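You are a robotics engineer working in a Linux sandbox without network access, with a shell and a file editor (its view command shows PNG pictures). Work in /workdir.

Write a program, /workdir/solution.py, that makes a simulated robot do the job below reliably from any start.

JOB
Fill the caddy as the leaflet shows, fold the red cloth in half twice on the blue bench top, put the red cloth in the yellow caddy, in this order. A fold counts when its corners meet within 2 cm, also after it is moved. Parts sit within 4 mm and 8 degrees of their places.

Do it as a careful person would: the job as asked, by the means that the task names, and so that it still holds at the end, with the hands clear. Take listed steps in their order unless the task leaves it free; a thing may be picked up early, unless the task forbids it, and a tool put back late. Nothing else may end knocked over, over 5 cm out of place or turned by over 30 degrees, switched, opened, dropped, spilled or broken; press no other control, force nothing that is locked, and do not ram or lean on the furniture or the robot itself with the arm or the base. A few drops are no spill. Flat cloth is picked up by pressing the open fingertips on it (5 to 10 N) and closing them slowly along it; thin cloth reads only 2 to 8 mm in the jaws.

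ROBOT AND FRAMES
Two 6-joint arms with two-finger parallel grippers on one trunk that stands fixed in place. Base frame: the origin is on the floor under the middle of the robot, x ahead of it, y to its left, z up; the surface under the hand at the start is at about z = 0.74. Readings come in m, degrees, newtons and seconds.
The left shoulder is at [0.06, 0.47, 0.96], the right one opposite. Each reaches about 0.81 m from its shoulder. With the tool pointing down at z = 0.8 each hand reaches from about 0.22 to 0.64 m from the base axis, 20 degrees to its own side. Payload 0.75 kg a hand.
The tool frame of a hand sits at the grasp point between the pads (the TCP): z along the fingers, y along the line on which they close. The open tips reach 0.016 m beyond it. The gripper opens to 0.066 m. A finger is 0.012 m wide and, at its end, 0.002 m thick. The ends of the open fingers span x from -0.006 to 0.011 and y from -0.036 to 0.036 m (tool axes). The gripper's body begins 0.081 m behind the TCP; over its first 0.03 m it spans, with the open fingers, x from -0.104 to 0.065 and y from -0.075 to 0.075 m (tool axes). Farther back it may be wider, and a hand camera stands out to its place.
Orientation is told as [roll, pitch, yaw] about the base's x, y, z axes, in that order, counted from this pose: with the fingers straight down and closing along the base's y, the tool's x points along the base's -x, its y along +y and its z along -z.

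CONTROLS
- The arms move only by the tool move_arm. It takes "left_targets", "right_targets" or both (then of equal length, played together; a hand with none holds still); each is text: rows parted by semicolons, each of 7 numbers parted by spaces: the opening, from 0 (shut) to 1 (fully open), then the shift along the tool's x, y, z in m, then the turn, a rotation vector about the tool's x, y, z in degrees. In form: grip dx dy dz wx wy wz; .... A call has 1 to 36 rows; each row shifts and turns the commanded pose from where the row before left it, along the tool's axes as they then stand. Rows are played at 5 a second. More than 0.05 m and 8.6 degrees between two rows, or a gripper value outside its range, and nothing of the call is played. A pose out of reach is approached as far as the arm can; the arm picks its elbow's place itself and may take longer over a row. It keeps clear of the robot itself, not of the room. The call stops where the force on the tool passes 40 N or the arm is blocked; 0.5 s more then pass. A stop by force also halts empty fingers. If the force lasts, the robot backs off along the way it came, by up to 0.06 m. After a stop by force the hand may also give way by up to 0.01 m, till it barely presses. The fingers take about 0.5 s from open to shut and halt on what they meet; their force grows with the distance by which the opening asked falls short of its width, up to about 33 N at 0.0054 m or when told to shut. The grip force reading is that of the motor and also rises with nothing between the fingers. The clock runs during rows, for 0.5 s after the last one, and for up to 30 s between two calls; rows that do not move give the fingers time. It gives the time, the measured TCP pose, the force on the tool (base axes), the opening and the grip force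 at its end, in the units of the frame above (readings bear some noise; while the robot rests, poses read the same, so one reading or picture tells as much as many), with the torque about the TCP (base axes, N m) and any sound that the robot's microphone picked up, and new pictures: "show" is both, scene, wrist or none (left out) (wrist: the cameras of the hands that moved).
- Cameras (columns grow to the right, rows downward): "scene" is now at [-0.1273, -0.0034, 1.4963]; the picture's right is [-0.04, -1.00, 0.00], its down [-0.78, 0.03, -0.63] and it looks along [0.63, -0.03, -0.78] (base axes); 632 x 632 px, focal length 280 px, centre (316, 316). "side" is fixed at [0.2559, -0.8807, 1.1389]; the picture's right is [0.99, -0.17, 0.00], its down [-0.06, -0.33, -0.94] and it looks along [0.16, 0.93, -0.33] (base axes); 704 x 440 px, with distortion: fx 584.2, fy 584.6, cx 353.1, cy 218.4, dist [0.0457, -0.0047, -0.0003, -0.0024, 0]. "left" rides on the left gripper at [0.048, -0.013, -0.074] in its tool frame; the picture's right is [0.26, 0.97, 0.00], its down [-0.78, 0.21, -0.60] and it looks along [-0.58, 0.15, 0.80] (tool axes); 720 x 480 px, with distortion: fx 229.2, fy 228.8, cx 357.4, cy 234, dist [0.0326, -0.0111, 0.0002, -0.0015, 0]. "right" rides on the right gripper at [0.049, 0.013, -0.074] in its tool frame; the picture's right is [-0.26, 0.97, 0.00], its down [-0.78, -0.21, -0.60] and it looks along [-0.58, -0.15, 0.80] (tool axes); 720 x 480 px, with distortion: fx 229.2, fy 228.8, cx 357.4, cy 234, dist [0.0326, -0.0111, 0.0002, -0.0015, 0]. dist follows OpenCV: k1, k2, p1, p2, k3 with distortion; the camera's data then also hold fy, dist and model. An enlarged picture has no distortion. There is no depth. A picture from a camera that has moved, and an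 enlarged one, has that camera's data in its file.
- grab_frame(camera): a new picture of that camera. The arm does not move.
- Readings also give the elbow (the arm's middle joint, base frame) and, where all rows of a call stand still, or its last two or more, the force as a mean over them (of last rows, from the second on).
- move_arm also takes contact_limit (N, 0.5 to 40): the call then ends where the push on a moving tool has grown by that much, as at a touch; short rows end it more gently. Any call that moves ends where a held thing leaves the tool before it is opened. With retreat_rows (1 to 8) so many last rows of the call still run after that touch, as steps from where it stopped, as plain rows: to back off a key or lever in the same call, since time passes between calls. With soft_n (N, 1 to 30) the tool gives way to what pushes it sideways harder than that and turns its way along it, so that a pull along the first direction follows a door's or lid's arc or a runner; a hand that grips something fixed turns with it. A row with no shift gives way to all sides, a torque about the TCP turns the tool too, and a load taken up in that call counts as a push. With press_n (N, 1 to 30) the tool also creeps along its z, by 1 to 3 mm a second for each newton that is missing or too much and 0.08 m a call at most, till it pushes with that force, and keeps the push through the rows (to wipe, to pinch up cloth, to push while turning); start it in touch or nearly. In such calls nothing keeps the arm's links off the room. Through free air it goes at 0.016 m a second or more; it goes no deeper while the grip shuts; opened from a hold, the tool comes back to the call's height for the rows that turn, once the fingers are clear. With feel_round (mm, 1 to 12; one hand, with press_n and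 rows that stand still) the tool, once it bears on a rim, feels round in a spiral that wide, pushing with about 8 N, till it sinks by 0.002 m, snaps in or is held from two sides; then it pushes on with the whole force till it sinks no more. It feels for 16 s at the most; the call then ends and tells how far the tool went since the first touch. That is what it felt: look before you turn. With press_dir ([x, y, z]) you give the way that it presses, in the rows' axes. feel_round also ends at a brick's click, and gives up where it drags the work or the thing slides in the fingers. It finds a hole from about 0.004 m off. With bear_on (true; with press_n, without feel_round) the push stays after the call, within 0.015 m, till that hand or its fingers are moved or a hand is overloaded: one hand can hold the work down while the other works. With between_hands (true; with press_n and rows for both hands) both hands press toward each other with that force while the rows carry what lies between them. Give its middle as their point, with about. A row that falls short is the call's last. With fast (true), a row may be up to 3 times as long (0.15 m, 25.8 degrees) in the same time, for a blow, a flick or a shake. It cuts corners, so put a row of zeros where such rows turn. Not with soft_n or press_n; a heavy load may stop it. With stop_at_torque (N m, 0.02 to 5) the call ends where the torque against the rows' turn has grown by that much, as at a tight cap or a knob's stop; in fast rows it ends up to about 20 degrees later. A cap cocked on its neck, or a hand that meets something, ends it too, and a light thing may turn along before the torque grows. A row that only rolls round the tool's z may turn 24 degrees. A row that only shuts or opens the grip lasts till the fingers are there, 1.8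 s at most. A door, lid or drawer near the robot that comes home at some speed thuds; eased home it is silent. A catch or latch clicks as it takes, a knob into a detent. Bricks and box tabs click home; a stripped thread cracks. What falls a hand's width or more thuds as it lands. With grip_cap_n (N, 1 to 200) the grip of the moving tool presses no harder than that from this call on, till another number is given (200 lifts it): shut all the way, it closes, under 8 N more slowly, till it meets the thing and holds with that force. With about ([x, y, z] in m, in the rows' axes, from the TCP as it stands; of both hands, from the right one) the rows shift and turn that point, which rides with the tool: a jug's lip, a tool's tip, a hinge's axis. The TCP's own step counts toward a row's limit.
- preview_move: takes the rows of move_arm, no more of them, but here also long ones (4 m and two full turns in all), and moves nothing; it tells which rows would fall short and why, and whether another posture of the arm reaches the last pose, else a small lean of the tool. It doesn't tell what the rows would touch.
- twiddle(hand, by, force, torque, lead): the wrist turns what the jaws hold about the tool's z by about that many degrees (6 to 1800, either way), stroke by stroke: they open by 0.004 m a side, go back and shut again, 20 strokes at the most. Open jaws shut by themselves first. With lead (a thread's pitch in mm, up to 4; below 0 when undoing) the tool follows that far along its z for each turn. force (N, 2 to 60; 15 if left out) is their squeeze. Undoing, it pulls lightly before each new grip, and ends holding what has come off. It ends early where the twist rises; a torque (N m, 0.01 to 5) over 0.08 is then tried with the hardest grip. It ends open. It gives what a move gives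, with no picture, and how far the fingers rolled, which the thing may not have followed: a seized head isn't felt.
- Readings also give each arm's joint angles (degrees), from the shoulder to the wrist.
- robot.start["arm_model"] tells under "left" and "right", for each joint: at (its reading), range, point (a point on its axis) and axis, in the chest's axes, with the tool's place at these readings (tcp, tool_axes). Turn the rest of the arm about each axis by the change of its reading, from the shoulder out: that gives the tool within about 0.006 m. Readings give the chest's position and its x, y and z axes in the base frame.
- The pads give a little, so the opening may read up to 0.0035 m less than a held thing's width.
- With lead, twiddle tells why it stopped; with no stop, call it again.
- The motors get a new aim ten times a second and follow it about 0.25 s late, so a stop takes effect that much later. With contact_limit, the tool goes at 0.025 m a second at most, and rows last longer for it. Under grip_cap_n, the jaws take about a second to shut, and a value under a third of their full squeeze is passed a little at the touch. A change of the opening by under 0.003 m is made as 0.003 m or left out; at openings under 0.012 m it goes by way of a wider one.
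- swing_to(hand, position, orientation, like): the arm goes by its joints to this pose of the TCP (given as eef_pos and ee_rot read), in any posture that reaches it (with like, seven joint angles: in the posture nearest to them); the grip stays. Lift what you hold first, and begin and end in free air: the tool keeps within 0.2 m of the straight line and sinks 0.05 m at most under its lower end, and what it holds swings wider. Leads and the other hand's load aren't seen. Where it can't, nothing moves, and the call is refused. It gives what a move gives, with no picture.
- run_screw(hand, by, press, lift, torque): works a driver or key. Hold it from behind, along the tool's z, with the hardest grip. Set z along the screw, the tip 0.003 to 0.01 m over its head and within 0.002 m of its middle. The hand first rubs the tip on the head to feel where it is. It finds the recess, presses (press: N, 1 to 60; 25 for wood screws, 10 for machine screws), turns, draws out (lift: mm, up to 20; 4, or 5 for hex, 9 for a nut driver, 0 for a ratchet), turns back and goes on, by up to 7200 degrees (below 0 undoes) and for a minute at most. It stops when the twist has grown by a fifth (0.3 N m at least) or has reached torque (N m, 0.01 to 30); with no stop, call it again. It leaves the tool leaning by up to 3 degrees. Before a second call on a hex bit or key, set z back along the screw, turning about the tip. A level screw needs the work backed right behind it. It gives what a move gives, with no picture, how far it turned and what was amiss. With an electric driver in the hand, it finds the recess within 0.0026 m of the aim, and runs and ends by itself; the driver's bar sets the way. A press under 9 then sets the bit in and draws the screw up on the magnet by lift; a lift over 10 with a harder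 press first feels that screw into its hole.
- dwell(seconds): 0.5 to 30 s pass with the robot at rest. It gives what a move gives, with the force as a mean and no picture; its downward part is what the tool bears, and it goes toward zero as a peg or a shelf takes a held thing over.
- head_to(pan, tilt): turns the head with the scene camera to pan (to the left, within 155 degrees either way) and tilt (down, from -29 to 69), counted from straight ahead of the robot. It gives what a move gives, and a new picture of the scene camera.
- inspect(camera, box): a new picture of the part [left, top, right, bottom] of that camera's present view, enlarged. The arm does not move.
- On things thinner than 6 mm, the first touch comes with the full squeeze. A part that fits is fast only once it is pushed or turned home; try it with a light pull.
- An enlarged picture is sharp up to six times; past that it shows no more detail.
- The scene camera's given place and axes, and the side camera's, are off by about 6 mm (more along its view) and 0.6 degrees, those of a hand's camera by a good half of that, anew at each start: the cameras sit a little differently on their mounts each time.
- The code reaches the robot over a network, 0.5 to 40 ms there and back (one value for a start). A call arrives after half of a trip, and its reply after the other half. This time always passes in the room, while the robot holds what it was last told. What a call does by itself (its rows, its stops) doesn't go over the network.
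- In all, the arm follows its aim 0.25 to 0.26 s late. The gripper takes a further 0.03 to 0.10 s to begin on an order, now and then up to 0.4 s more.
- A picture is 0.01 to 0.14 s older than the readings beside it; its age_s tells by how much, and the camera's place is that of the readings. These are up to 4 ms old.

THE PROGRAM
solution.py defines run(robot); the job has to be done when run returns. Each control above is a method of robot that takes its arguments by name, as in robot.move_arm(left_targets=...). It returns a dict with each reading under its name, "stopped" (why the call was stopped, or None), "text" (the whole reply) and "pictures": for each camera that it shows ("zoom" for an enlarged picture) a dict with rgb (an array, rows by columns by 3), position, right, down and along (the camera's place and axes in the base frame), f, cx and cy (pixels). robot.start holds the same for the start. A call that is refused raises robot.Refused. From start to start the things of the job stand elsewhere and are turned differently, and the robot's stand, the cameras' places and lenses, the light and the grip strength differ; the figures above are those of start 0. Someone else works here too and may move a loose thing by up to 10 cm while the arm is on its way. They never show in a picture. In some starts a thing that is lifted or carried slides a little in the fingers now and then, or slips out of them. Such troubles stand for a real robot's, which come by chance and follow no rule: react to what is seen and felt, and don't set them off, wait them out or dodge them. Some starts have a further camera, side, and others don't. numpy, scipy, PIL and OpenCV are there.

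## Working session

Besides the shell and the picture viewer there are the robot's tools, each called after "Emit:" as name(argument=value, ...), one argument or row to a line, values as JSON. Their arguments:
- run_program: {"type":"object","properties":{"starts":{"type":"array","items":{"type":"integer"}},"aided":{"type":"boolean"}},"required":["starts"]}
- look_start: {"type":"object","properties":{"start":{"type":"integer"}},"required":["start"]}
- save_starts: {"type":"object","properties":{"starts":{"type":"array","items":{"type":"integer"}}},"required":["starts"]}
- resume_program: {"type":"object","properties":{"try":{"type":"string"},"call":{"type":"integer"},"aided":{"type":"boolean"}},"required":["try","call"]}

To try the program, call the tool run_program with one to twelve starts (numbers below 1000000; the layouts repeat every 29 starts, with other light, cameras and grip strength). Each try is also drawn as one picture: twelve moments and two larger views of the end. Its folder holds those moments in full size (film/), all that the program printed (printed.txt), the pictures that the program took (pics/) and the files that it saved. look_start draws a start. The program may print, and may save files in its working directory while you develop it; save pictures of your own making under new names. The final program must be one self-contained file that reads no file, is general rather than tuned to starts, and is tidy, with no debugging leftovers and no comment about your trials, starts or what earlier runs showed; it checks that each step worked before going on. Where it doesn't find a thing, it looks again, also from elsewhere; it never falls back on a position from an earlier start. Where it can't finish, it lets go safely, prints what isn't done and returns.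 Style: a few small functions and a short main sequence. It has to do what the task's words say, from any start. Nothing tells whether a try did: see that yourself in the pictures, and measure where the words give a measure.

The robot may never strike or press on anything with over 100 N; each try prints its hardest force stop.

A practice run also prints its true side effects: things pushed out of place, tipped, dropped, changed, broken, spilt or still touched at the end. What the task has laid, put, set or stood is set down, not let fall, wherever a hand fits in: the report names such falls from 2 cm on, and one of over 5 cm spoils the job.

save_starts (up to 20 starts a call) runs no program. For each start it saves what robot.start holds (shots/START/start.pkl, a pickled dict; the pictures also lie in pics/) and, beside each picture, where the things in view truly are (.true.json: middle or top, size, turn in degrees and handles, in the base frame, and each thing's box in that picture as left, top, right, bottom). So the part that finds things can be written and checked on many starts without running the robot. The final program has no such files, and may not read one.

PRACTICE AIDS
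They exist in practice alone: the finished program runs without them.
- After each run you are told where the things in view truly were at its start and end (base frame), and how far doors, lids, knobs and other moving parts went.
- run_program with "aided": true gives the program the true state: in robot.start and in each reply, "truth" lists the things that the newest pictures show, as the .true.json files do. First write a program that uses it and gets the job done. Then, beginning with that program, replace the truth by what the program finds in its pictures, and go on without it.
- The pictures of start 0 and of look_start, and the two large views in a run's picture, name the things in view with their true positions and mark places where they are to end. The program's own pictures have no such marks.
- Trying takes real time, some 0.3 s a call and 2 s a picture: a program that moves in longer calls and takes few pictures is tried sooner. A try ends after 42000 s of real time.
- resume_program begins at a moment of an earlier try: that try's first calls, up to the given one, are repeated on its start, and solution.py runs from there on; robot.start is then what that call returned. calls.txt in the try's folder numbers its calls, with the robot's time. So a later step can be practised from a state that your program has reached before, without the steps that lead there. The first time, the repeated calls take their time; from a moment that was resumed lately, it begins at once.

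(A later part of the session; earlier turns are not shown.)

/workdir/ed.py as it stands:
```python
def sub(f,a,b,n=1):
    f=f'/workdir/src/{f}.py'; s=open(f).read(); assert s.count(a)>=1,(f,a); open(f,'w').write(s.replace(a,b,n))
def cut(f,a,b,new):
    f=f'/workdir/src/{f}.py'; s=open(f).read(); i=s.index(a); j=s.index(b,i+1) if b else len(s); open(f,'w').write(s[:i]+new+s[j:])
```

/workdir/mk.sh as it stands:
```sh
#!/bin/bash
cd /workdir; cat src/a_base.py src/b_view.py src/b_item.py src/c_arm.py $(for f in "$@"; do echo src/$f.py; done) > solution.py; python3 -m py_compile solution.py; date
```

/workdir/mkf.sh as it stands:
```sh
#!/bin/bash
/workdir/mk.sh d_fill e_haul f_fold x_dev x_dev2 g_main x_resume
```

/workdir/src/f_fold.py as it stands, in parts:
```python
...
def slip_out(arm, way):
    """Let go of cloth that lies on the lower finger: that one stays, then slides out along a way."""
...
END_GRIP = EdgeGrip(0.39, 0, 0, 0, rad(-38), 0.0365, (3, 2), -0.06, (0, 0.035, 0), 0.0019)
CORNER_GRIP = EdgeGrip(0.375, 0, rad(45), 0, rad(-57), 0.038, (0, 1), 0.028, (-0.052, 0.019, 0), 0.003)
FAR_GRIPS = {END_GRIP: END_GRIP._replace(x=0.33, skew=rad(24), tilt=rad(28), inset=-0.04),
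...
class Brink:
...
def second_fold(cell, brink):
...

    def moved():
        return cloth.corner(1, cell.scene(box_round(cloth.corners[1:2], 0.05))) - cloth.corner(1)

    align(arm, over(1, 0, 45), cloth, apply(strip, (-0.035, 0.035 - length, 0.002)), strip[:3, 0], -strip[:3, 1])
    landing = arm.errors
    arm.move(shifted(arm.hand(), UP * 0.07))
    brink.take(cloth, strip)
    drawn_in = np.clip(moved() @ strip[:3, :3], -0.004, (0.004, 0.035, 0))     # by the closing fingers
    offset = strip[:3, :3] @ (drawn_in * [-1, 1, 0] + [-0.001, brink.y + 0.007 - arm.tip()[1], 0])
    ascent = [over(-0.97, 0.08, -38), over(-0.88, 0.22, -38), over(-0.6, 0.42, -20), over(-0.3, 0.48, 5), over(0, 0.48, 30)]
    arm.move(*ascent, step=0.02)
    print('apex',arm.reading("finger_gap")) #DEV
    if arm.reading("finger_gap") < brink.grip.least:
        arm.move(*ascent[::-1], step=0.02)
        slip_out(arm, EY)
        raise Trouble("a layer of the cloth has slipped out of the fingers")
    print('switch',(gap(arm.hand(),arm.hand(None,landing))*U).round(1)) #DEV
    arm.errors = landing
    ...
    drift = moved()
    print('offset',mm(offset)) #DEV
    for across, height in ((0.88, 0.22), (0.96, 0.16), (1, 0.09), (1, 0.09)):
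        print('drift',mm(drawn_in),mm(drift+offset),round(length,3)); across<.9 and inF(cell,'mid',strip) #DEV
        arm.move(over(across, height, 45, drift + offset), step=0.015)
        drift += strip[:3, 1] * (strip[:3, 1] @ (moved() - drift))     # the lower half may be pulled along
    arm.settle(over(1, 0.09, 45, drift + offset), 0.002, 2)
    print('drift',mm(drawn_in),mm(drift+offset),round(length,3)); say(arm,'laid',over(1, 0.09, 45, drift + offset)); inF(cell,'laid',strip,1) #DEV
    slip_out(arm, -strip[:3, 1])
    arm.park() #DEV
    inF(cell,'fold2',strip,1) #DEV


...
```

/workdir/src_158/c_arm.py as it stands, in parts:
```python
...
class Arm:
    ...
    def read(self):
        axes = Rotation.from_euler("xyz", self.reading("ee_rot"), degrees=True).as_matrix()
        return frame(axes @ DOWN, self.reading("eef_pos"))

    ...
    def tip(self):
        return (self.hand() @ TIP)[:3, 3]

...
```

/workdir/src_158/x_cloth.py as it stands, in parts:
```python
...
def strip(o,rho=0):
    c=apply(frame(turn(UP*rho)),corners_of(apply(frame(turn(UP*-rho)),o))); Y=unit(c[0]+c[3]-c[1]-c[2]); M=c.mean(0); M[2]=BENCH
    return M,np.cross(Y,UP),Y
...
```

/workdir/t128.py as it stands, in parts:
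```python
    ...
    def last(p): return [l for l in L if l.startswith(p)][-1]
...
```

```bash
cd /workdir && python3 - <<'E'
from ed import *
sub('f_fold',"""    drawn_in = np.clip(moved() @ strip[:3, :3], -0.004, (0.004, 0.035, 0))     # by the closing fingers
    offset = strip[:3, :3] @ (drawn_in * [-1, 1, 0] + [-0.001, brink.y + 0.007 - arm.tip()[1], 0])
""","""    drawn_in = np.clip(moved() @ strip[:3, 1], -0.004, 0.035)     # by the closing fingers
    offset = strip[:3, :3] @ (0.12 * drawn_in - 0.0015, 1.1 * drawn_in + brink.y + 0.0075 - arm.tip()[1], 0)
""")
sub('f_fold',"    slip_out(arm, -strip[:3, 1])\n","    slip_out(arm, -strip[:3, 1] * (1 + drawn_in / 0.05))\n")
sub('f_fold',"(-0.052, 0.019, 0), 0.003)","(-0.052, 0.019, 0), 0.0034)")
E
cat t128.py | head -30; grep -h "^drift" runs/16[246]_*/log.txt | awk 'NR%5==1' | cut -c1-40 | sort | uniq -c | sort -k3 | head -40
```

```text
import re,glob,sys,numpy as np
np.set_printoptions(precision=2,suppress=True,linewidth=200)
R=[];names=[]
for f in sorted(sum((glob.glob(f'runs/{r}_start*/log.txt') for r in range(int(sys.argv[1]),int(sys.argv[2])+1)),[])):
    L=open(f).read().split('\n')
    I=[i for i,l in enumerate(L) if l.startswith('F fold2')]
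    if not I: continue
    L=L[:I[0]+1]
    def last(p): return [l for l in L if l.startswith(p)][-1]
    def arr(l): return np.array(eval(re.search(r'(\[\[.*?\]\])',l)[1]),float)
    try:
        e,s,t,f2,ld=(arr(last(p)) for p in ('F edge','F shut','  tool','F fold2','F laid')); off=eval(last('offset')[7:]); dr=[eval(x) for x in re.findall(r'\[.*?\]',last('drift'))]
    except Exception as x: continue
    d=f2[:2].mean(0)-f2[2:].mean(0); drawn=(s-e)[2:].mean(0); tab=np.linalg.norm(t[[0,3],1:],axis=1).mean()
    sh=np.array(re.findall(r'\[(.*?)\]',last('shut l'))[1].split(),float); un=np.array(re.findall(r'\[(.*?)\]',last('under'))[1].split(),float)
    R.append([float(last('brink').split()[1])*1e3,drawn[0],drawn[1],dr[0][1],dr[1][1]-off[1],tab,off[0],off[1],d[0],d[1],d[0]-off[0],d[1]-off[1],sh[1],sh[2],(f2-ld)[2:,1].mean(),e[0,2],e[1,2]]); names.append(f[5:-8].replace('_start','/'))
R=np.array(R)
if __name__=='__main__':
  print('name brink drawn_x drawn_y clipped seen tab offx offy dx dy dx0 dy0 shy shz rel e0 e3')
  for i in np.argsort(R[:,2]): print(names[i],*R[i].round().astype(int))
      1 drift [-2, 17, 0] [-5, 39, 0] 0.391
      2 drift [0, 0, 0] [-1, -1, 0] 0.387
      1 drift [0, 0, 0] [-1, -2, 0] 0.385
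      1 drift [0, 0, 0] [-1, 0, 0] 0.388
      1 drift [0, 0, 0] [-1, 1, 0] 0.388
      2 drift [0, 0, 0] [-1, 2, 0] 0.389
      1 drift [0, 0, 0] [-2, -2, 0] 0.388
      1 drift [0, 0, 0] [-2, 4, 0] 0.389
      1 drift [0, 0, 0] [-3, 7, 0] 0.391
      1 drift [0, 0, 0] [0, 0, 0] 0.389
      1 drift [0, 1, 0] [-2, 8, 0] 0.39
      1 drift [0, 2, 0] [-1, 5, 0] 0.387
      1 drift [0, 2, 0] [-2, 3, 0] 0.394
      2 drift [0, 3, 0] [-1, 6, 0] 0.39
      1 drift [0, 3, 0] [-1, 9, 0] 0.391
      1 drift [0, 3, 0] [-4, 14, 0] 0.387
      1 drift [1, 0, 0] [-1, 0, 0] 0.392
      1 drift [1, 0, 0] [-2, -1, 0] 0.389
      1 drift [1, 1, 0] [-1, 1, 0] 0.39
      1 drift [1, 1, 0] [-1, 3, 0] 0.389
      1 drift [1, 1, 0] [-2, 5, 0] 0.39
      1 drift [1, 2, 0] [-4, 7, 0] 0.391
      1 drift [2, 1, 0] [-3, 5, 0] 0.39
      1 drift [2, 10, 0] [-2, 22, 0] 0.39
      1 drift [3, 4, 0] [0, 21, 0] 0.39
      1 drift [4, 17, 0] [0, 36, 0] 0.386
      1 drift [4, 18, 0] [-2, 39, 0] 0.391
      1 drift [4, 28, 0] [-1, 58, 0] 0.39
      1 drift [4, 4, 0] [1, 28, 0] 0.39
```

```bash
cd /workdir && cat t121.py | head -40; python3 t121.py 164 | head -40
```

```text
import re,glob,sys,numpy as np,itertools
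np.set_printoptions(precision=1,suppress=True,linewidth=200)
D=[];names=[]
for f in sorted(sum((glob.glob(f'runs/{r}_start*/log.txt') for r in sys.argv[1:]),[])):
    L=open(f).read().split('\n')
    def vec(l): return np.r_[[[0,0,0]],eval(re.search(r'rel (\[\[.*?\]\])',l)[1])].astype(float)
    def fv(l): c=np.array(eval(re.search(r'(\[\[.*?\]\])',l)[1]),float); return c[[0,2,3,1]]
    F=[l for l in L if l.startswith('F fold2')]; B=[l for l in L if l.startswith('C in ')]; G=[l for l in L if l.startswith('F shut')]; E=[l for l in L if l.startswith('F edge')]
    if not(F and B): continue
    a=fv(F[-1]); b=vec(B[-1])*[-1,-1,1]; g=fv(G[-1])*[-1,-1,1]; e=fv(E[-1])*[-1,-1,1]
    if np.ptp(a,axis=0).max()>30: continue
    D.append([x-x[1] for x in (a,e,g,b)]); names.append(f[5:-8])
D=np.array(D)
def S(c): return np.linalg.norm(c[...,:,None,:]-c[...,None,:,:],axis=-1).max((-1,-2))
for i,n in enumerate(('F2','edge','shut','in')): print(n,D[:,i].mean(0).ravel(),'sd',D[:,i].std(0).ravel(),S(D[:,i]).mean().round(1))
print('delta sd',(D[:,3]-D[:,0]).std(0).ravel())
for n,d in zip(names,D):
    if S(d[3])>17: print(n,d[0][[0,2,3]].astype(int).tolist(),d[3][[0,2,3]].astype(int).tolist(),S(d[3]).round())
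def sim(dx,dy,dL,dR):
    X=D[:,[0,3]].copy(); dd=-.39*(dL-dR)
    X[:,:,2]+=[dR,dd,0]; X[:,:,0]+=[dx-dL/2,dy+dd,0]; X[:,:,3]+=[dx+dL/2,dy,0]
    s=S(X); return (1/(1+np.exp((20-s.max(1))/1.3))).mean(),s.mean(0)
print('now',sim(0,0,0,0))
for dL,dR in ((0,0),(-3,0),(-5,0),(-7,0),(-10,0),(-5,2),(-7,2),(-5,4),(-10,4)):
    print(dL,dR,min((round(sim(dx,dy,dL,dR)[0],3),dx,dy,sim(dx,dy,dL,dR)[1].round(1).tolist()) for dx in range(-6,8) for dy in range(-6,7)))
print('---- flattened')
X0=D[:,[0,3]].copy()
for d in X0:
    for c in d:
        if c[0,2]>8.5:
            k=min(1,(c[0,2]-5)/8); flat=c[3]+[c[0,0]-c[3,0],d[0][2,1]+4.5,1.5]; c[0]=c[0]*(1-k)+flat*k; c[0,2]=5
print(X0.mean(0).reshape(2,-1),X0.std(0).reshape(2,-1))
rng=np.random.default_rng(0)
for dy in range(-2,7):
    row=[]
    for dx in range(-1,8):
        X=np.repeat(X0[None],200,0); X[:,:,:,[0,3]]+=np.array([dx,dy,0])+rng.normal(0,1,(200,len(X0),1,1,3))*[1.5,1.5,0]
        row.append(100*(S(X).max(-1)>20).mean())
    print(dy,np.array(row))
F2 [ 0.4 -7.9  6.8  0.   0.   0.   6.  -9.2  1.6  2.  -3.   3.5] sd [6.9 6.  4.7 0.  0.  0.  5.2 2.2 0.5 6.  3.7 0.5] 16.1
edge [ 2.2 -9.8 10.9  0.   0.   0.   6.8 -7.9 -1.5  1.6 -6.5  7.8] sd [5.8 4.8 4.9 0.  0.  0.  5.1 2.1 1.6 6.7 3.6 3.5] 17.5
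shut [ 0.5 -6.8 10.3  0.   0.   0.   4.5 -7.2  7.5  1.2 -3.1  6.5] sd [9.4 6.2 4.2 0.  0.  0.  4.5 2.6 1.4 6.5 3.5 3.2] 17.0
in [-8.   7.6  7.1  0.   0.   0.   4.6 -8.2  1.7 -1.3 -4.7  3.3] sd [39.6 51.8  4.5  0.   0.   0.   4.8  3.2  0.5 10.5  6.1  0.8] 33.2
delta sd [34.9 54.8  6.6  0.   0.   0.   1.5  2.   0.3  6.9  6.   0.8]
164_start383 [[-6, -16, 5], [0, -11, 1], [-5, -6, 3]] [[-7, -18, 5], [-2, -12, 1], [-12, -5, 3]] 20.0
164_start384 [[-14, -19, 1], [1, -9, 1], [-4, 3, 3]] [[-138, 178, 21], [-3, -10, 1], [-29, -16, 1]] 232.0
164_start389 [[-9, -15, 7], [-2, -14, 1], [-7, -6, 3]] [[-5, -16, 7], [0, -13, 1], [-8, -5, 4]] 18.0
164_start405 [[-5, -12, 8], [1, -11, 1], [-6, -4, 4]] [[-1, -20, 5], [0, -14, 1], [-6, -12, 3]] 21.0
now (np.float64(0.27827788750810617), array([16.1, 33.2]))
0 0 (np.float64(0.198), 1, 3, [15.8, 32.7])
-3 0 (np.float64(0.178), -1, 3, [15.2, 32.2])
-5 0 (np.float64(0.175), -1, 2, [14.7, 32.0])
-7 0 (np.float64(0.182), -1, 2, [14.5, 32.3])
-10 0 (np.float64(0.224), -1, 1, [14.7, 33.1])
-5 2 (np.float64(0.182), -1, 1, [15.2, 32.6])
-7 2 (np.float64(0.19), -1, 1, [15.0, 32.8])
-5 4 (np.float64(0.211), 0, 1, [15.6, 33.4])
-10 4 (np.float64(0.273), 1, 0, [15.8, 34.0])
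---- flattened
[[ 0.4 -8.5  5.2  0.   0.   0.   6.  -9.2  1.6  2.  -3.   3.5]
 [-8.  -8.9  5.2  0.   0.   0.   4.6 -8.2  1.7 -1.3 -4.7  3.3]] [[ 6.9  5.9  1.7  0.   0.   0.   5.2  2.2  0.5  6.   3.7  0.5]
 [39.6  7.5  0.6  0.   0.   0.   4.8  3.2  0.5 10.5  6.1  0.8]]
-2 [30.6 29.3 28.2 26.5 27.3 27.8 31.2 34.2 37.9]
-1 [27.5 25.8 24.  22.5 22.  23.7 26.6 28.5 32.2]
0 [21.7 20.7 19.  18.1 17.8 19.3 21.1 23.2 27.8]
1 [16.6 14.7 14.1 13.6 13.7 15.  17.6 20.4 23.3]
2 [11.9 11.1 10.2 10.6 11.  12.5 14.7 17.7 21.3]
3 [11.1 10.3 10.3 10.2 10.5 11.3 13.9 17.4 21.5]
4 [12.  11.2 11.  10.8 11.2 12.6 15.6 18.1 21.2]
5 [13.4 13.8 12.9 13.  13.  14.5 16.9 19.3 22.9]
6 [15.4 15.4 14.7 15.  15.5 16.8 18.7 21.9 24.4]
```

```bash
cd /workdir && python3 t121.py 162 | sed -n '1p;4p' ; python3 t121.py 162 | tail -9; python3 - <<'E'
from ed import *
sub('f_fold',"1.1 * drawn_in + brink.y + 0.0075 - arm.tip()[1]","drawn_in + brink.y + 0.009 - arm.tip()[1]")
sub('f_fold',"0.12 * drawn_in - 0.0015","0.12 * drawn_in - 0.001")
s=open('t128.py').read().replace("dr=[eval(x) for x in re.findall(r'\\[.*?\\]',last('drift'))]","dr=[eval(x) for x in re.findall(r'\\[.*?\\]',last('drift'))]; dr=dr if len(dr)>1 else [[0,int(last('drift').split()[1])],dr[0]]"); open('t128.py','w').write(s)
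E
./mkf.sh
```

```text
F2 [ 2.1 -9.6  7.   0.   0.   0.   3.1 -9.3  1.6  0.7 -5.1  3.5] sd [5.4 4.  4.  0.  0.  0.  3.5 1.1 0.5 5.6 5.1 0.5] 14.0
in [ 3.3 -9.6  5.8  0.   0.   0.   1.1 -7.8  1.5 -1.8 -4.7  3.5] sd [4.6 6.4 1.6 0.  0.  0.  2.3 2.2 0.7 4.2 5.8 0.5] 14.0
-2 [18.2 18.1 18.3 18.3 18.9 20.1 22.  26.5 33.6]
-1 [17.9 17.9 17.7 17.6 18.1 18.5 20.3 24.5 30.7]
0 [17.  17.1 16.8 16.3 16.8 17.2 18.  20.7 26. ]
1 [15.  14.5 14.4 13.8 14.  14.1 14.6 17.9 22.4]
2 [11.4 11.1 11.  10.3 10.3  9.7 10.5 13.2 17.1]
3 [ 8.3  6.7  6.6  5.3  4.9  5.1  6.1  7.6 11.5]
4 [4.5 3.1 2.5 2.1 1.9 1.9 3.1 5.  8.1]
5 [2.1 1.4 0.7 0.9 0.5 0.5 1.5 2.7 6.1]
6 [1.4 1.  0.5 0.6 0.5 0.4 1.3 3.  6. ]
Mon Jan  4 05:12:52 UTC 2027
```

Emit:
run_program(
  starts=[406,407,409,410,412,413,416,417,418,419,424,425],
  aided=true,
)

```text
start 406: the program ran to its end; ended at 782 s after 703 calls; force stops 0; side effects: none; picture: runs/167_start406/film.png
truly, at the start (base frame, m): red capped bottle middle [0.466, -0.406, 0.782], turned 95.0 degrees; green capped bottle middle [0.276, -0.023, 0.782], turned 20.0 degrees; blue capped bottle middle [0.278, -0.134, 0.782], turned -75.0 degrees; purple capped bottle middle [0.255, -0.233, 0.782], turned -173.0 degrees; small spirit bottle middle [0.432, -0.023, 0.785], turned -126.0 degrees; thermometer case middle [0.602, 0.0, 0.807], turned -98.0 degrees; black labelling marker middle [0.609, 0.048, 0.807], turned -98.0 degrees; red cloth middle [0.384, 0.258, 0.741], its own corners [[0.206, 0.435, 0.741], [0.256, 0.056, 0.742], [0.553, 0.086, 0.741], [0.503, 0.464, 0.741]], 100% lying open; blue bench top top [0.56, 0.105, 0.74], turned -90.0 degrees; yellow caddy top [0.455, -0.172, 0.745], turned -90.0 degrees; pen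 stand middle [0.606, 0.024, 0.755], turned -98.0 degrees; yellow caddy middle [0.455, -0.2, 0.757], turned -90.0 degrees
truly, at the end (base frame, m): red capped bottle middle [0.383, -0.304, 0.787], turned 121.0 degrees; green capped bottle middle [0.43, -0.295, 0.787], turned 1.0 degrees; blue capped bottle middle [0.475, -0.288, 0.787], turned -105.0 degrees; purple capped bottle middle [0.522, -0.279, 0.787], turned 168.0 degrees; small spirit bottle middle [0.558, -0.272, 0.789], turned -111.0 degrees; thermometer case middle [0.585, -0.249, 0.807], turned -169.0 degrees; black labelling marker middle [0.591, -0.284, 0.808], turned -113.0 degrees; red cloth middle [0.453, -0.164, 0.751], its own corners [[0.521, -0.073, 0.751], [0.524, -0.081, 0.746], [0.529, -0.072, 0.748], [0.519, -0.079, 0.75]], 28% lying open; blue bench top top [0.56, 0.105, 0.74], turned -90.0 degrees; yellow caddy top [0.458, -0.16, 0.745], turned -80.0 degrees; blue cool pack middle [0.31, -0.905, 0.748], turned -6.0 degrees

start 407: the program ran to its end; ended at 816 s after 684 calls; force stops 0; side effects: none; picture: runs/167_start407/film.png
truly, at the start (base frame, m): red capped bottle middle [0.308, -0.314, 0.782], turned -110.0 degrees; green capped bottle middle [0.263, -0.097, 0.782], turned -115.0 degrees; blue capped bottle middle [0.271, -0.213, 0.782], turned -103.0 degrees; purple capped bottle middle [0.295, -0.425, 0.782], turned 11.0 degrees; small spirit bottle middle [0.258, -0.034, 0.785], turned 154.0 degrees; thermometer case middle [0.597, 0.004, 0.807], turned -104.0 degrees; black labelling marker middle [0.609, 0.05, 0.807], turned -104.0 degrees; red cloth middle [0.398, 0.266, 0.741], its own corners [[0.214, 0.437, 0.741], [0.277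, 0.059, 0.742], [0.573, 0.1, 0.741], [0.509, 0.477, 0.741]], 100% lying open; blue bench top top [0.56, 0.105, 0.74], turned -90.0 degrees; yellow caddy top [0.537, -0.219, 0.745], turned -163.0 degrees; yellow caddy middle [0.51, -0.227, 0.757], turned -163.0 degrees; pen stand middle [0.603, 0.027, 0.755], turned -104.0 degrees
truly, at the end (base frame, m): red capped bottle middle [0.389, -0.183, 0.787], turned -99.0 degrees; green capped bottle middle [0.404, -0.227, 0.787], turned -131.0 degrees; blue capped bottle middle [0.42, -0.271, 0.787], turned -120.0 degrees; purple capped bottle middle [0.436, -0.316, 0.787], turned 24.0 degrees; small spirit bottle middle [0.449, -0.35, 0.789], turned 108.0 degrees; thermometer case middle [0.476, -0.373, 0.807], turned -170.0 degrees; black labelling marker middle [0.443, -0.384, 0.807], turned -149.0 degrees; red cloth middle [0.537, -0.226, 0.751], its own corners [[0.636, -0.28, 0.751], [0.628, -0.282, 0.746], [0.636, -0.29, 0.747], [0.629, -0.278, 0.749]], 27% lying open; blue bench top top [0.56, 0.105, 0.74], turned -90.0 degrees; yellow caddy top [0.543, -0.232, 0.745], turned -160.0 degrees; blue cool pack middle [0.31, -0.905, 0.748], turned -6.0 degrees

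start 409: the program ran to its end; ended at 825 s after 724 calls; force stops 0; side effects: none; picture: runs/167_start409/film.png
truly, at the start (base frame, m): red capped bottle middle [0.372, -0.017, 0.782], turned 168.0 degrees; green capped bottle middle [0.303, -0.345, 0.782], turned -119.0 degrees; blue capped bottle middle [0.289, -0.28, 0.782], turned -164.0 degrees; purple capped bottle middle [0.263, -0.203, 0.782], turned 40.0 degrees; small spirit bottle middle [0.327, -0.192, 0.785], turned 102.0 degrees; thermometer case middle [0.637, 0.043, 0.807], turned -56.0 degrees; black labelling marker middle [0.61, 0.083, 0.807], turned -56.0 degrees; red cloth middle [0.385, 0.236, 0.741], its own corners [[0.221, 0.427, 0.741], [0.241, 0.045, 0.742], [0.539, 0.051, 0.741], [0.52, 0.432, 0.741]], 100% lying open; blue bench top top [0.56, 0.105, 0.74], turned -90.0 degrees; yellow caddy top [0.55, -0.272, 0.745], turned 125.0 degrees; yellow caddy middle [0.534, -0.249, 0.757], turned 125.0 degrees; pen stand middle [0.624, 0.063, 0.755], turned -56.0 degrees
truly, at the end (base frame, m): red capped bottle middle [0.577, -0.109, 0.787], turned 96.0 degrees; green capped bottle middle [0.536, -0.131, 0.787], turned -160.0 degrees; blue capped bottle middle [0.495, -0.155, 0.787], turned 146.0 degrees; purple capped bottle middle [0.453, -0.178, 0.787], turned 24.0 degrees; small spirit bottle middle [0.421, -0.196, 0.789], turned 88.0 degrees; thermometer case middle [0.403, -0.227, 0.807], turned -79.0 degrees; black labelling marker middle [0.386, -0.196, 0.807], turned -109.0 degrees; red cloth middle [0.549, -0.271, 0.752], its own corners [[0.519, -0.378, 0.752], [0.53, -0.376, 0.746], [0.519, -0.384, 0.746], [0.521, -0.377, 0.75]], 27%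 lying open; blue bench top top [0.56, 0.105, 0.74], turned -90.0 degrees; yellow caddy top [0.553, -0.269, 0.745], turned 120.0 degrees; blue cool pack middle [0.31, -0.905, 0.748], turned -6.0 degrees

start 410: the program ran to its end; ended at 1062 s after 869 calls; force stops 1, the hardest at 40 N; side effects: none; picture: runs/167_start410/film.png
truly, at the start (base frame, m): red capped bottle middle [0.252, -0.052, 0.782], turned -31.0 degrees; green capped bottle middle [0.256, 0.159, 0.782], turned 145.0 degrees; blue capped bottle middle [0.381, -0.259, 0.782], turned -142.0 degrees; purple capped bottle middle [0.441, 0.159, 0.782], turned 21.0 degrees; small spirit bottle middle [0.338, 0.136, 0.785], turned -162.0 degrees; thermometer case middle [0.622, 0.222, 0.807], turned -84.0 degrees; black labelling marker middle [0.617, 0.27, 0.807], turned -84.0 degrees; red cloth middle [0.404, 0.432, 0.741], its own corners [[0.226, 0.61, 0.741], [0.275, 0.23, 0.742], [0.573, 0.26, 0.741], [0.523, 0.638, 0.741]], 100% lying open; blue bench top top [0.56, 0.305, 0.74], turned -90.0 degrees; yellow caddy top [0.468, -0.044, 0.745], turned -177.0 degrees; yellow caddy middle [0.44, -0.045, 0.757], turned -177.0 degrees; pen stand middle [0.62, 0.246, 0.755], turned -84.0 degrees; leaflet middle [0.776, 0.413, 0.873], turned -86.0 degrees
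truly, at the end (base frame, m): red capped bottle middle [0.347, 0.049, 0.787], turned -37.0 degrees; green capped bottle middle [0.348, 0.002, 0.787], turned 117.0 degrees; blue capped bottle middle [0.349, -0.045, 0.787], turned -116.0 degrees; purple capped bottle middle [0.35, -0.092, 0.787], turned -23.0 degrees; small spirit bottle middle [0.351, -0.129, 0.789], turned 173.0 degrees; thermometer case middle [0.369, -0.16, 0.807], turned -146.0 degrees; black labelling marker middle [0.335, -0.16, 0.808], turned -145.0 degrees; red cloth middle [0.459, -0.044, 0.755], its own corners [[0.537, -0.123, 0.751], [0.535, -0.119, 0.746], [0.541, -0.126, 0.748], [0.535, -0.118, 0.749]], 25% lying open; blue bench top top [0.56, 0.305, 0.74], turned -90.0 degrees; yellow caddy top [0.477, -0.048, 0.745], turned -179.0 degrees; blue cool pack middle [0.31, -0.705, 0.748], turned -6.0 degrees

start 412: the program ran to its end; ended at 749 s after 663 calls; force stops 0; side effects: none; picture: runs/167_start412/film.png
truly, at the start (base frame, m): red capped bottle middle [0.347, -0.332, 0.782], turned 48.0 degrees; green capped bottle middle [0.399, -0.254, 0.782], turned -22.0 degrees; blue capped bottle middle [0.354, -0.482, 0.782], turned -89.0 degrees; purple capped bottle middle [0.318, -0.593, 0.782], turned -29.0 degrees; small spirit bottle middle [0.311, -0.209, 0.785], turned -120.0 degrees; thermometer case middle [0.661, -0.174, 0.807], turned -106.0 degrees; black labelling marker middle [0.674, -0.128, 0.807], turned -106.0 degrees; red cloth middle [0.455, 0.02, 0.741], its own corners [[0.285, 0.205, 0.741], [0.318, -0.176, 0.742], [0.616, -0.159, 0.741], [0.583, 0.221, 0.741]], 100% lying open; blue bench top top [0.61, -0.095, 0.74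], turned -90.0 degrees; yellow caddy top [0.574, -0.518, 0.745], turned 119.0 degrees; yellow caddy middle [0.56, -0.494, 0.757], turned 119.0 degrees; pen stand middle [0.667, -0.151, 0.755], turned -106.0 degrees
truly, at the end (base frame, m): red capped bottle middle [0.602, -0.365, 0.787], turned 6.0 degrees; green capped bottle middle [0.561, -0.386, 0.787], turned -69.0 degrees; blue capped bottle middle [0.517, -0.408, 0.787], turned -100.0 degrees; purple capped bottle middle [0.475, -0.428, 0.787], turned 10.0 degrees; small spirit bottle middle [0.442, -0.445, 0.789], turned -172.0 degrees; thermometer case middle [0.424, -0.474, 0.807], turned 163.0 degrees; black labelling marker middle [0.408, -0.444, 0.808], turned -165.0 degrees; red cloth middle [0.558, -0.533, 0.759], its own corners [[0.543, -0.641, 0.754], [0.538, -0.633, 0.746], [0.536, -0.644, 0.746], [0.545, -0.635, 0.751]], 24% lying open; blue bench top top [0.61, -0.095, 0.74], turned -90.0 degrees; yellow caddy top [0.571, -0.524, 0.745], turned 117.0 degrees; yellow caddy middle [0.559, -0.499, 0.757], turned 117.0 degrees

start 413: the program ran to its end; ended at 687 s after 617 calls; force stops 0; side effects: none; picture: runs/167_start413/film.png
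truly, at the start (base frame, m): red capped bottle middle [0.364, -0.163, 0.782], turned 6.0 degrees; green capped bottle middle [0.26, -0.416, 0.782], turned 12.0 degrees; blue capped bottle middle [0.33, -0.567, 0.782], turned -50.0 degrees; purple capped bottle middle [0.254, -0.258, 0.782], turned 51.0 degrees; small spirit bottle middle [0.254, -0.187, 0.785], turned 55.0 degrees; thermometer case middle [0.611, -0.166, 0.807], turned -106.0 degrees; black labelling marker middle [0.625, -0.12, 0.807], turned -106.0 degrees; red cloth middle [0.384, 0.06, 0.741], its own corners [[0.226, 0.256, 0.741], [0.234, -0.127, 0.742], [0.533, -0.13, 0.741], [0.525, 0.252, 0.741]], 100% lying open; blue bench top top [0.56, -0.045, 0.74], turned -90.0 degrees; yellow caddy top [0.455, -0.322, 0.745], turned -90.0 degrees; yellow caddy middle [0.455, -0.35, 0.757], turned -90.0 degrees; pen stand middle [0.618, -0.143, 0.755], turned -106.0 degrees; leaflet middle [0.754, 0.155, 0.873], turned -92.0 degrees
truly, at the end (base frame, m): red capped bottle middle [0.359, -0.461, 0.787], turned -27.0 degrees; green capped bottle middle [0.406, -0.46, 0.787], turned -18.0 degrees; blue capped bottle middle [0.453, -0.46, 0.787], turned -44.0 degrees; purple capped bottle middle [0.498, -0.46, 0.787], turned -4.0 degrees; small spirit bottle middle [0.535, -0.46, 0.789], turned -27.0 degrees; thermometer case middle [0.565, -0.442, 0.807], turned -146.0 degrees; black labelling marker middle [0.565, -0.477, 0.808], turned -123.0 degrees; red cloth middle [0.456, -0.333, 0.752], its own corners [[0.536, -0.253, 0.751], [0.53, -0.251, 0.746], [0.539, -0.254, 0.747], [0.531, -0.26, 0.749]], 27% lying open; blue bench top top [0.56, -0.045, 0.74], turned -90.0 degrees; yellow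 caddy top [0.456, -0.331, 0.745], turned -90.0 degrees; yellow caddy middle [0.456, -0.359, 0.757], turned -90.0 degrees

start 416: the program ran to its end; ended at 734 s after 651 calls; force stops 0; side effects: none; picture: runs/167_start416/film.png
truly, at the start (base frame, m): red capped bottle middle [0.289, -0.432, 0.782], turned -123.0 degrees; green capped bottle middle [0.248, -0.049, 0.782], turned 91.0 degrees; blue capped bottle middle [0.25, -0.113, 0.782], turned 57.0 degrees; purple capped bottle middle [0.268, -0.302, 0.782], turned 114.0 degrees; small spirit bottle middle [0.303, -0.028, 0.785], turned 63.0 degrees; thermometer case middle [0.599, -0.004, 0.807], turned -94.0 degrees; black labelling marker middle [0.602, 0.044, 0.807], turned -94.0 degrees; red cloth middle [0.41, 0.204, 0.741], its own corners [[0.246, 0.395, 0.741], [0.266, 0.012, 0.742], [0.565, 0.019, 0.741], [0.545, 0.401, 0.741]], 100% lying open; blue bench top top [0.56, 0.105, 0.74], turned -90.0 degrees; yellow caddy top [0.455, -0.172, 0.745], turned -90.0 degrees; yellow caddy middle [0.455, -0.2, 0.757], turned -90.0 degrees; pen stand middle [0.601, 0.02, 0.755], turned -94.0 degrees
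truly, at the end (base frame, m): red capped bottle middle [0.377, -0.297, 0.787], turned -93.0 degrees; green capped bottle middle [0.423, -0.291, 0.787], turned 61.0 degrees; blue capped bottle middle [0.469, -0.285, 0.787], turned 24.0 degrees; purple capped bottle middle [0.516, -0.278, 0.787], turned 102.0 degrees; small spirit bottle middle [0.553, -0.272, 0.789], turned 81.0 degrees; thermometer case middle [0.581, -0.251, 0.807], turned -177.0 degrees; black labelling marker middle [0.585, -0.286, 0.807], turned -133.0 degrees; red cloth middle [0.466, -0.151, 0.753], its own corners [[0.522, -0.056, 0.752], [0.519, -0.057, 0.746], [0.526, -0.056, 0.748], [0.52, -0.062, 0.75]], 26% lying open; blue bench top top [0.56, 0.105, 0.74], turned -90.0 degrees; yellow caddy top [0.457, -0.157, 0.745], turned -82.0 degrees; blue cool pack middle [0.31, -0.905, 0.748], turned -6.0 degrees

start 417: the program ran to its end; ended at 753 s after 672 calls; force stops 0; side effects: none; picture: runs/167_start417/film.png
truly, at the start (base frame, m): red capped bottle middle [0.441, -0.057, 0.782], turned 107.0 degrees; green capped bottle middle [0.527, -0.088, 0.782], turned 82.0 degrees; blue capped bottle middle [0.259, -0.264, 0.782], turned -56.0 degrees; purple capped bottle middle [0.278, -0.095, 0.782], turned -170.0 degrees; small spirit bottle middle [0.366, -0.072, 0.785], turned -2.0 degrees; thermometer case middle [0.599, -0.008, 0.807], turned -98.0 degrees; black labelling marker middle [0.605, 0.039, 0.807], turned -98.0 degrees; red cloth middle [0.384, 0.208, 0.741], its own corners [[0.218, 0.397, 0.741], [0.242, 0.015, 0.742], [0.54, 0.025, 0.741], [0.517, 0.406, 0.741]], 100% lying open; blue bench top top [0.56, 0.105, 0.74], turned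 -90.0 degrees; yellow caddy top [0.481, -0.325, 0.745], turned 110.0 degrees; yellow caddy middle [0.471, -0.299, 0.757], turned 110.0 degrees; pen stand middle [0.602, 0.015, 0.755], turned -98.0 degrees
truly, at the end (base frame, m): red capped bottle middle [0.558, -0.2, 0.787], turned 125.0 degrees; green capped bottle middle [0.511, -0.208, 0.787], turned 112.0 degrees; blue capped bottle middle [0.464, -0.217, 0.787], turned -35.0 degrees; purple capped bottle middle [0.418, -0.227, 0.787], turned 162.0 degrees; small spirit bottle middle [0.382, -0.234, 0.789], turned -22.0 degrees; thermometer case middle [0.356, -0.257, 0.807], turned -67.0 degrees; black labelling marker middle [0.349, -0.223, 0.807], turned -136.0 degrees; red cloth middle [0.493, -0.335, 0.758], its own corners [[0.426, -0.405, 0.757], [0.439, -0.435, 0.746], [0.429, -0.436, 0.747], [0.428, -0.399, 0.751]], 24% lying open; blue bench top top [0.56, 0.105, 0.74], turned -90.0 degrees; yellow caddy top [0.485, -0.344, 0.745], turned 102.0 degrees; blue cool pack middle [0.31, -0.905, 0.748], turned -6.0 degrees

start 418: the program ran to its end; ended at 686 s after 606 calls; force stops 0; side effects: none; picture: runs/167_start418/film.png
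truly, at the start (base frame, m): red capped bottle middle [0.269, -0.446, 0.782], turned -63.0 degrees; green capped bottle middle [0.274, -0.356, 0.782], turned -107.0 degrees; blue capped bottle middle [0.263, -0.554, 0.782], turned -49.0 degrees; purple capped bottle middle [0.42, -0.227, 0.782], turned 9.0 degrees; small spirit bottle middle [0.35, -0.222, 0.785], turned 122.0 degrees; thermometer case middle [0.643, -0.229, 0.807], turned -94.0 degrees; black labelling marker middle [0.646, -0.181, 0.807], turned -94.0 degrees; red cloth middle [0.415, 0.072, 0.741], its own corners [[0.259, 0.269, 0.741], [0.263, -0.113, 0.742], [0.562, -0.119, 0.741], [0.558, 0.263, 0.741]], 100% lying open; blue bench top top [0.56, -0.095, 0.74], turned -90.0 degrees; yellow caddy top [0.467, -0.477, 0.745], turned 75.0 degrees; leaflet middle [0.682, 0.089, 0.873], turned -89.0 degrees; yellow caddy middle [0.474, -0.45, 0.757], turned 75.0 degrees; pen stand middle [0.645, -0.205, 0.755], turned -94.0 degrees
truly, at the end (base frame, m): red capped bottle middle [0.605, -0.398, 0.787], turned -34.0 degrees; green capped bottle middle [0.561, -0.383, 0.787], turned -91.0 degrees; blue capped bottle middle [0.516, -0.368, 0.787], turned 17.0 degrees; purple capped bottle middle [0.471, -0.352, 0.787], turned -5.0 degrees; small spirit bottle middle [0.436, -0.34, 0.789], turned 94.0 degrees; thermometer case middle [0.402, -0.348, 0.807], turned -97.0 degrees; black labelling marker middle [0.413, -0.314, 0.808], turned -99.0 degrees; red cloth middle [0.478, -0.489, 0.751], its own corners [[0.373, -0.53, 0.752], [0.38, -0.528, 0.746], [0.368, -0.525, 0.747], [0.375, -0.529, 0.75]], 28% lying open; blue bench top top [0.56, -0.095, 0.74], turned -90.0 degrees; yellow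 caddy top [0.47, -0.487, 0.745], turned 71.0 degrees; yellow caddy middle [0.479, -0.46, 0.757], turned 71.0 degrees

start 419: the program ran to its end; ended at 860 s after 725 calls; force stops 0; side effects: none; picture: runs/167_start419/film.png
truly, at the start (base frame, m): red capped bottle middle [0.283, -0.189, 0.782], turned -89.0 degrees; green capped bottle middle [0.312, -0.008, 0.782], turned -150.0 degrees; blue capped bottle middle [0.361, -0.354, 0.782], turned -113.0 degrees; purple capped bottle middle [0.32, -0.129, 0.782], turned 176.0 degrees; small spirit bottle middle [0.489, 0.019, 0.785], turned 104.0 degrees; thermometer case middle [0.65, 0.046, 0.807], turned -92.0 degrees; black labelling marker middle [0.651, 0.094, 0.807], turned -92.0 degrees; red cloth middle [0.447, 0.284, 0.741], its own corners [[0.285, 0.476, 0.741], [0.302, 0.094, 0.742], [0.6, 0.098, 0.741], [0.583, 0.479, 0.741]], 100% lying open; blue bench top top [0.61, 0.155, 0.74], turned -90.0 degrees; yellow caddy top [0.505, -0.122, 0.745], turned -90.0 degrees; yellow caddy middle [0.505, -0.15, 0.757], turned -90.0 degrees; pen stand middle [0.651, 0.07, 0.755], turned -92.0 degrees
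truly, at the end (base frame, m): red capped bottle middle [0.405, -0.243, 0.787], turned -109.0 degrees; green capped bottle middle [0.452, -0.242, 0.787], turned 177.0 degrees; blue capped bottle middle [0.5, -0.239, 0.787], turned -86.0 degrees; purple capped bottle middle [0.546, -0.237, 0.787], turned 151.0 degrees; small spirit bottle middle [0.584, -0.235, 0.789], turned 97.0 degrees; thermometer case middle [0.613, -0.217, 0.807], turned -144.0 degrees; black labelling marker middle [0.614, -0.252, 0.808], turned -144.0 degrees; red cloth middle [0.507, -0.11, 0.752], its own corners [[0.585, -0.027, 0.751], [0.585, -0.04, 0.746], [0.593, -0.032, 0.748], [0.584, -0.033, 0.75]], 27% lying open; blue bench top top [0.61, 0.155, 0.74], turned -90.0 degrees; yellow caddy top [0.5, -0.111, 0.745], turned -88.0 degrees; blue cool pack middle [0.36, -0.855, 0.748], turned -6.0 degrees

start 424: the program ran to its end; ended at 779 s after 706 calls; force stops 0; side effects: none; picture: runs/167_start424/film.png
truly, at the start (base frame, m): red capped bottle middle [0.262, -0.442, 0.782], turned -156.0 degrees; green capped bottle middle [0.267, -0.274, 0.782], turned 77.0 degrees; blue capped bottle middle [0.276, -0.057, 0.782], turned 17.0 degrees; purple capped bottle middle [0.418, -0.019, 0.782], turned -122.0 degrees; small spirit bottle middle [0.265, -0.355, 0.785], turned -49.0 degrees; thermometer case middle [0.607, 0.036, 0.807], turned -89.0 degrees; black labelling marker middle [0.605, 0.084, 0.807], turned -89.0 degrees; red cloth middle [0.407, 0.264, 0.741], its own corners [[0.26, 0.468, 0.741], [0.247, 0.086, 0.742], [0.545, 0.067, 0.741], [0.558, 0.448, 0.741]], 100% lying open; blue bench top top [0.56, 0.105, 0.74], turned -90.0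 degrees; yellow caddy top [0.531, -0.277, 0.745], turned 139.0 degrees; yellow caddy middle [0.51, -0.259, 0.757], turned 139.0 degrees
truly, at the end (base frame, m): red capped bottle middle [0.54, -0.129, 0.787], turned -173.0 degrees; green capped bottle middle [0.504, -0.159, 0.787], turned 35.0 degrees; blue capped bottle middle [0.467, -0.19, 0.787], turned -43.0 degrees; purple capped bottle middle [0.431, -0.221, 0.787], turned -142.0 degrees; small spirit bottle middle [0.403, -0.244, 0.789], turned -58.0 degrees; thermometer case middle [0.392, -0.277, 0.807], turned -137.0 degrees; black labelling marker middle [0.369, -0.25, 0.808], turned -131.0 degrees; red cloth middle [0.545, -0.28, 0.756], its own corners [[0.538, -0.39, 0.752], [0.543, -0.39, 0.746], [0.535, -0.395, 0.747], [0.536, -0.384, 0.75]], 25% lying open; blue bench top top [0.56, 0.105, 0.74], turned -90.0 degrees; yellow caddy top [0.547, -0.291, 0.745], turned 130.0 degrees; blue cool pack middle [0.31, -0.905, 0.748], turned -6.0 degrees

start 425: the program ran to its end; ended at 869 s after 738 calls; force stops 0; side effects: none; picture: runs/167_start425/film.png
truly, at the start (base frame, m): red capped bottle middle [0.289, -0.35, 0.782], turned 91.0 degrees; green capped bottle middle [0.371, -0.133, 0.782], turned 115.0 degrees; blue capped bottle middle [0.24, -0.276, 0.782], turned -91.0 degrees; purple capped bottle middle [0.265, -0.432, 0.782], turned -9.0 degrees; small spirit bottle middle [0.232, -0.227, 0.785], turned -100.0 degrees; thermometer case middle [0.604, -0.099, 0.807], turned -100.0 degrees; black labelling marker middle [0.612, -0.052, 0.807], turned -100.0 degrees; red cloth middle [0.418, 0.088, 0.741], its own corners [[0.254, 0.279, 0.741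], [0.274, -0.103, 0.742], [0.573, -0.097, 0.741], [0.553, 0.285, 0.741]], 100% lying open; blue bench top top [0.56, 0.005, 0.74], turned -90.0 degrees; yellow caddy top [0.509, -0.32, 0.745], turned -172.0 degrees; yellow caddy middle [0.481, -0.324, 0.757], turned -172.0 degrees; pen stand middle [0.608, -0.076, 0.755], turned -100.0 degrees
truly, at the end (base frame, m): red capped bottle middle [0.378, -0.236, 0.787], turned 33.0 degrees; green capped bottle middle [0.383, -0.283, 0.787], turned 66.0 degrees; blue capped bottle middle [0.388, -0.33, 0.787], turned -109.0 degrees; purple capped bottle middle [0.393, -0.378, 0.787], turned 20.0 degrees; small spirit bottle middle [0.396, -0.414, 0.789], turned -142.0 degrees; thermometer case middle [0.419, -0.441, 0.808], turned -73.0 degrees; black labelling marker middle [0.383, -0.445, 0.808], turned -118.0 degrees; red cloth middle [0.515, -0.318, 0.75], its own corners [[0.594, -0.401, 0.751], [0.591, -0.391, 0.746], [0.591, -0.405, 0.746], [0.594, -0.403, 0.75]], 28% lying open; blue bench top top [0.56, 0.005, 0.74], turned -90.0 degrees; yellow caddy top [0.516, -0.323, 0.745], turned -174.0 degrees
```

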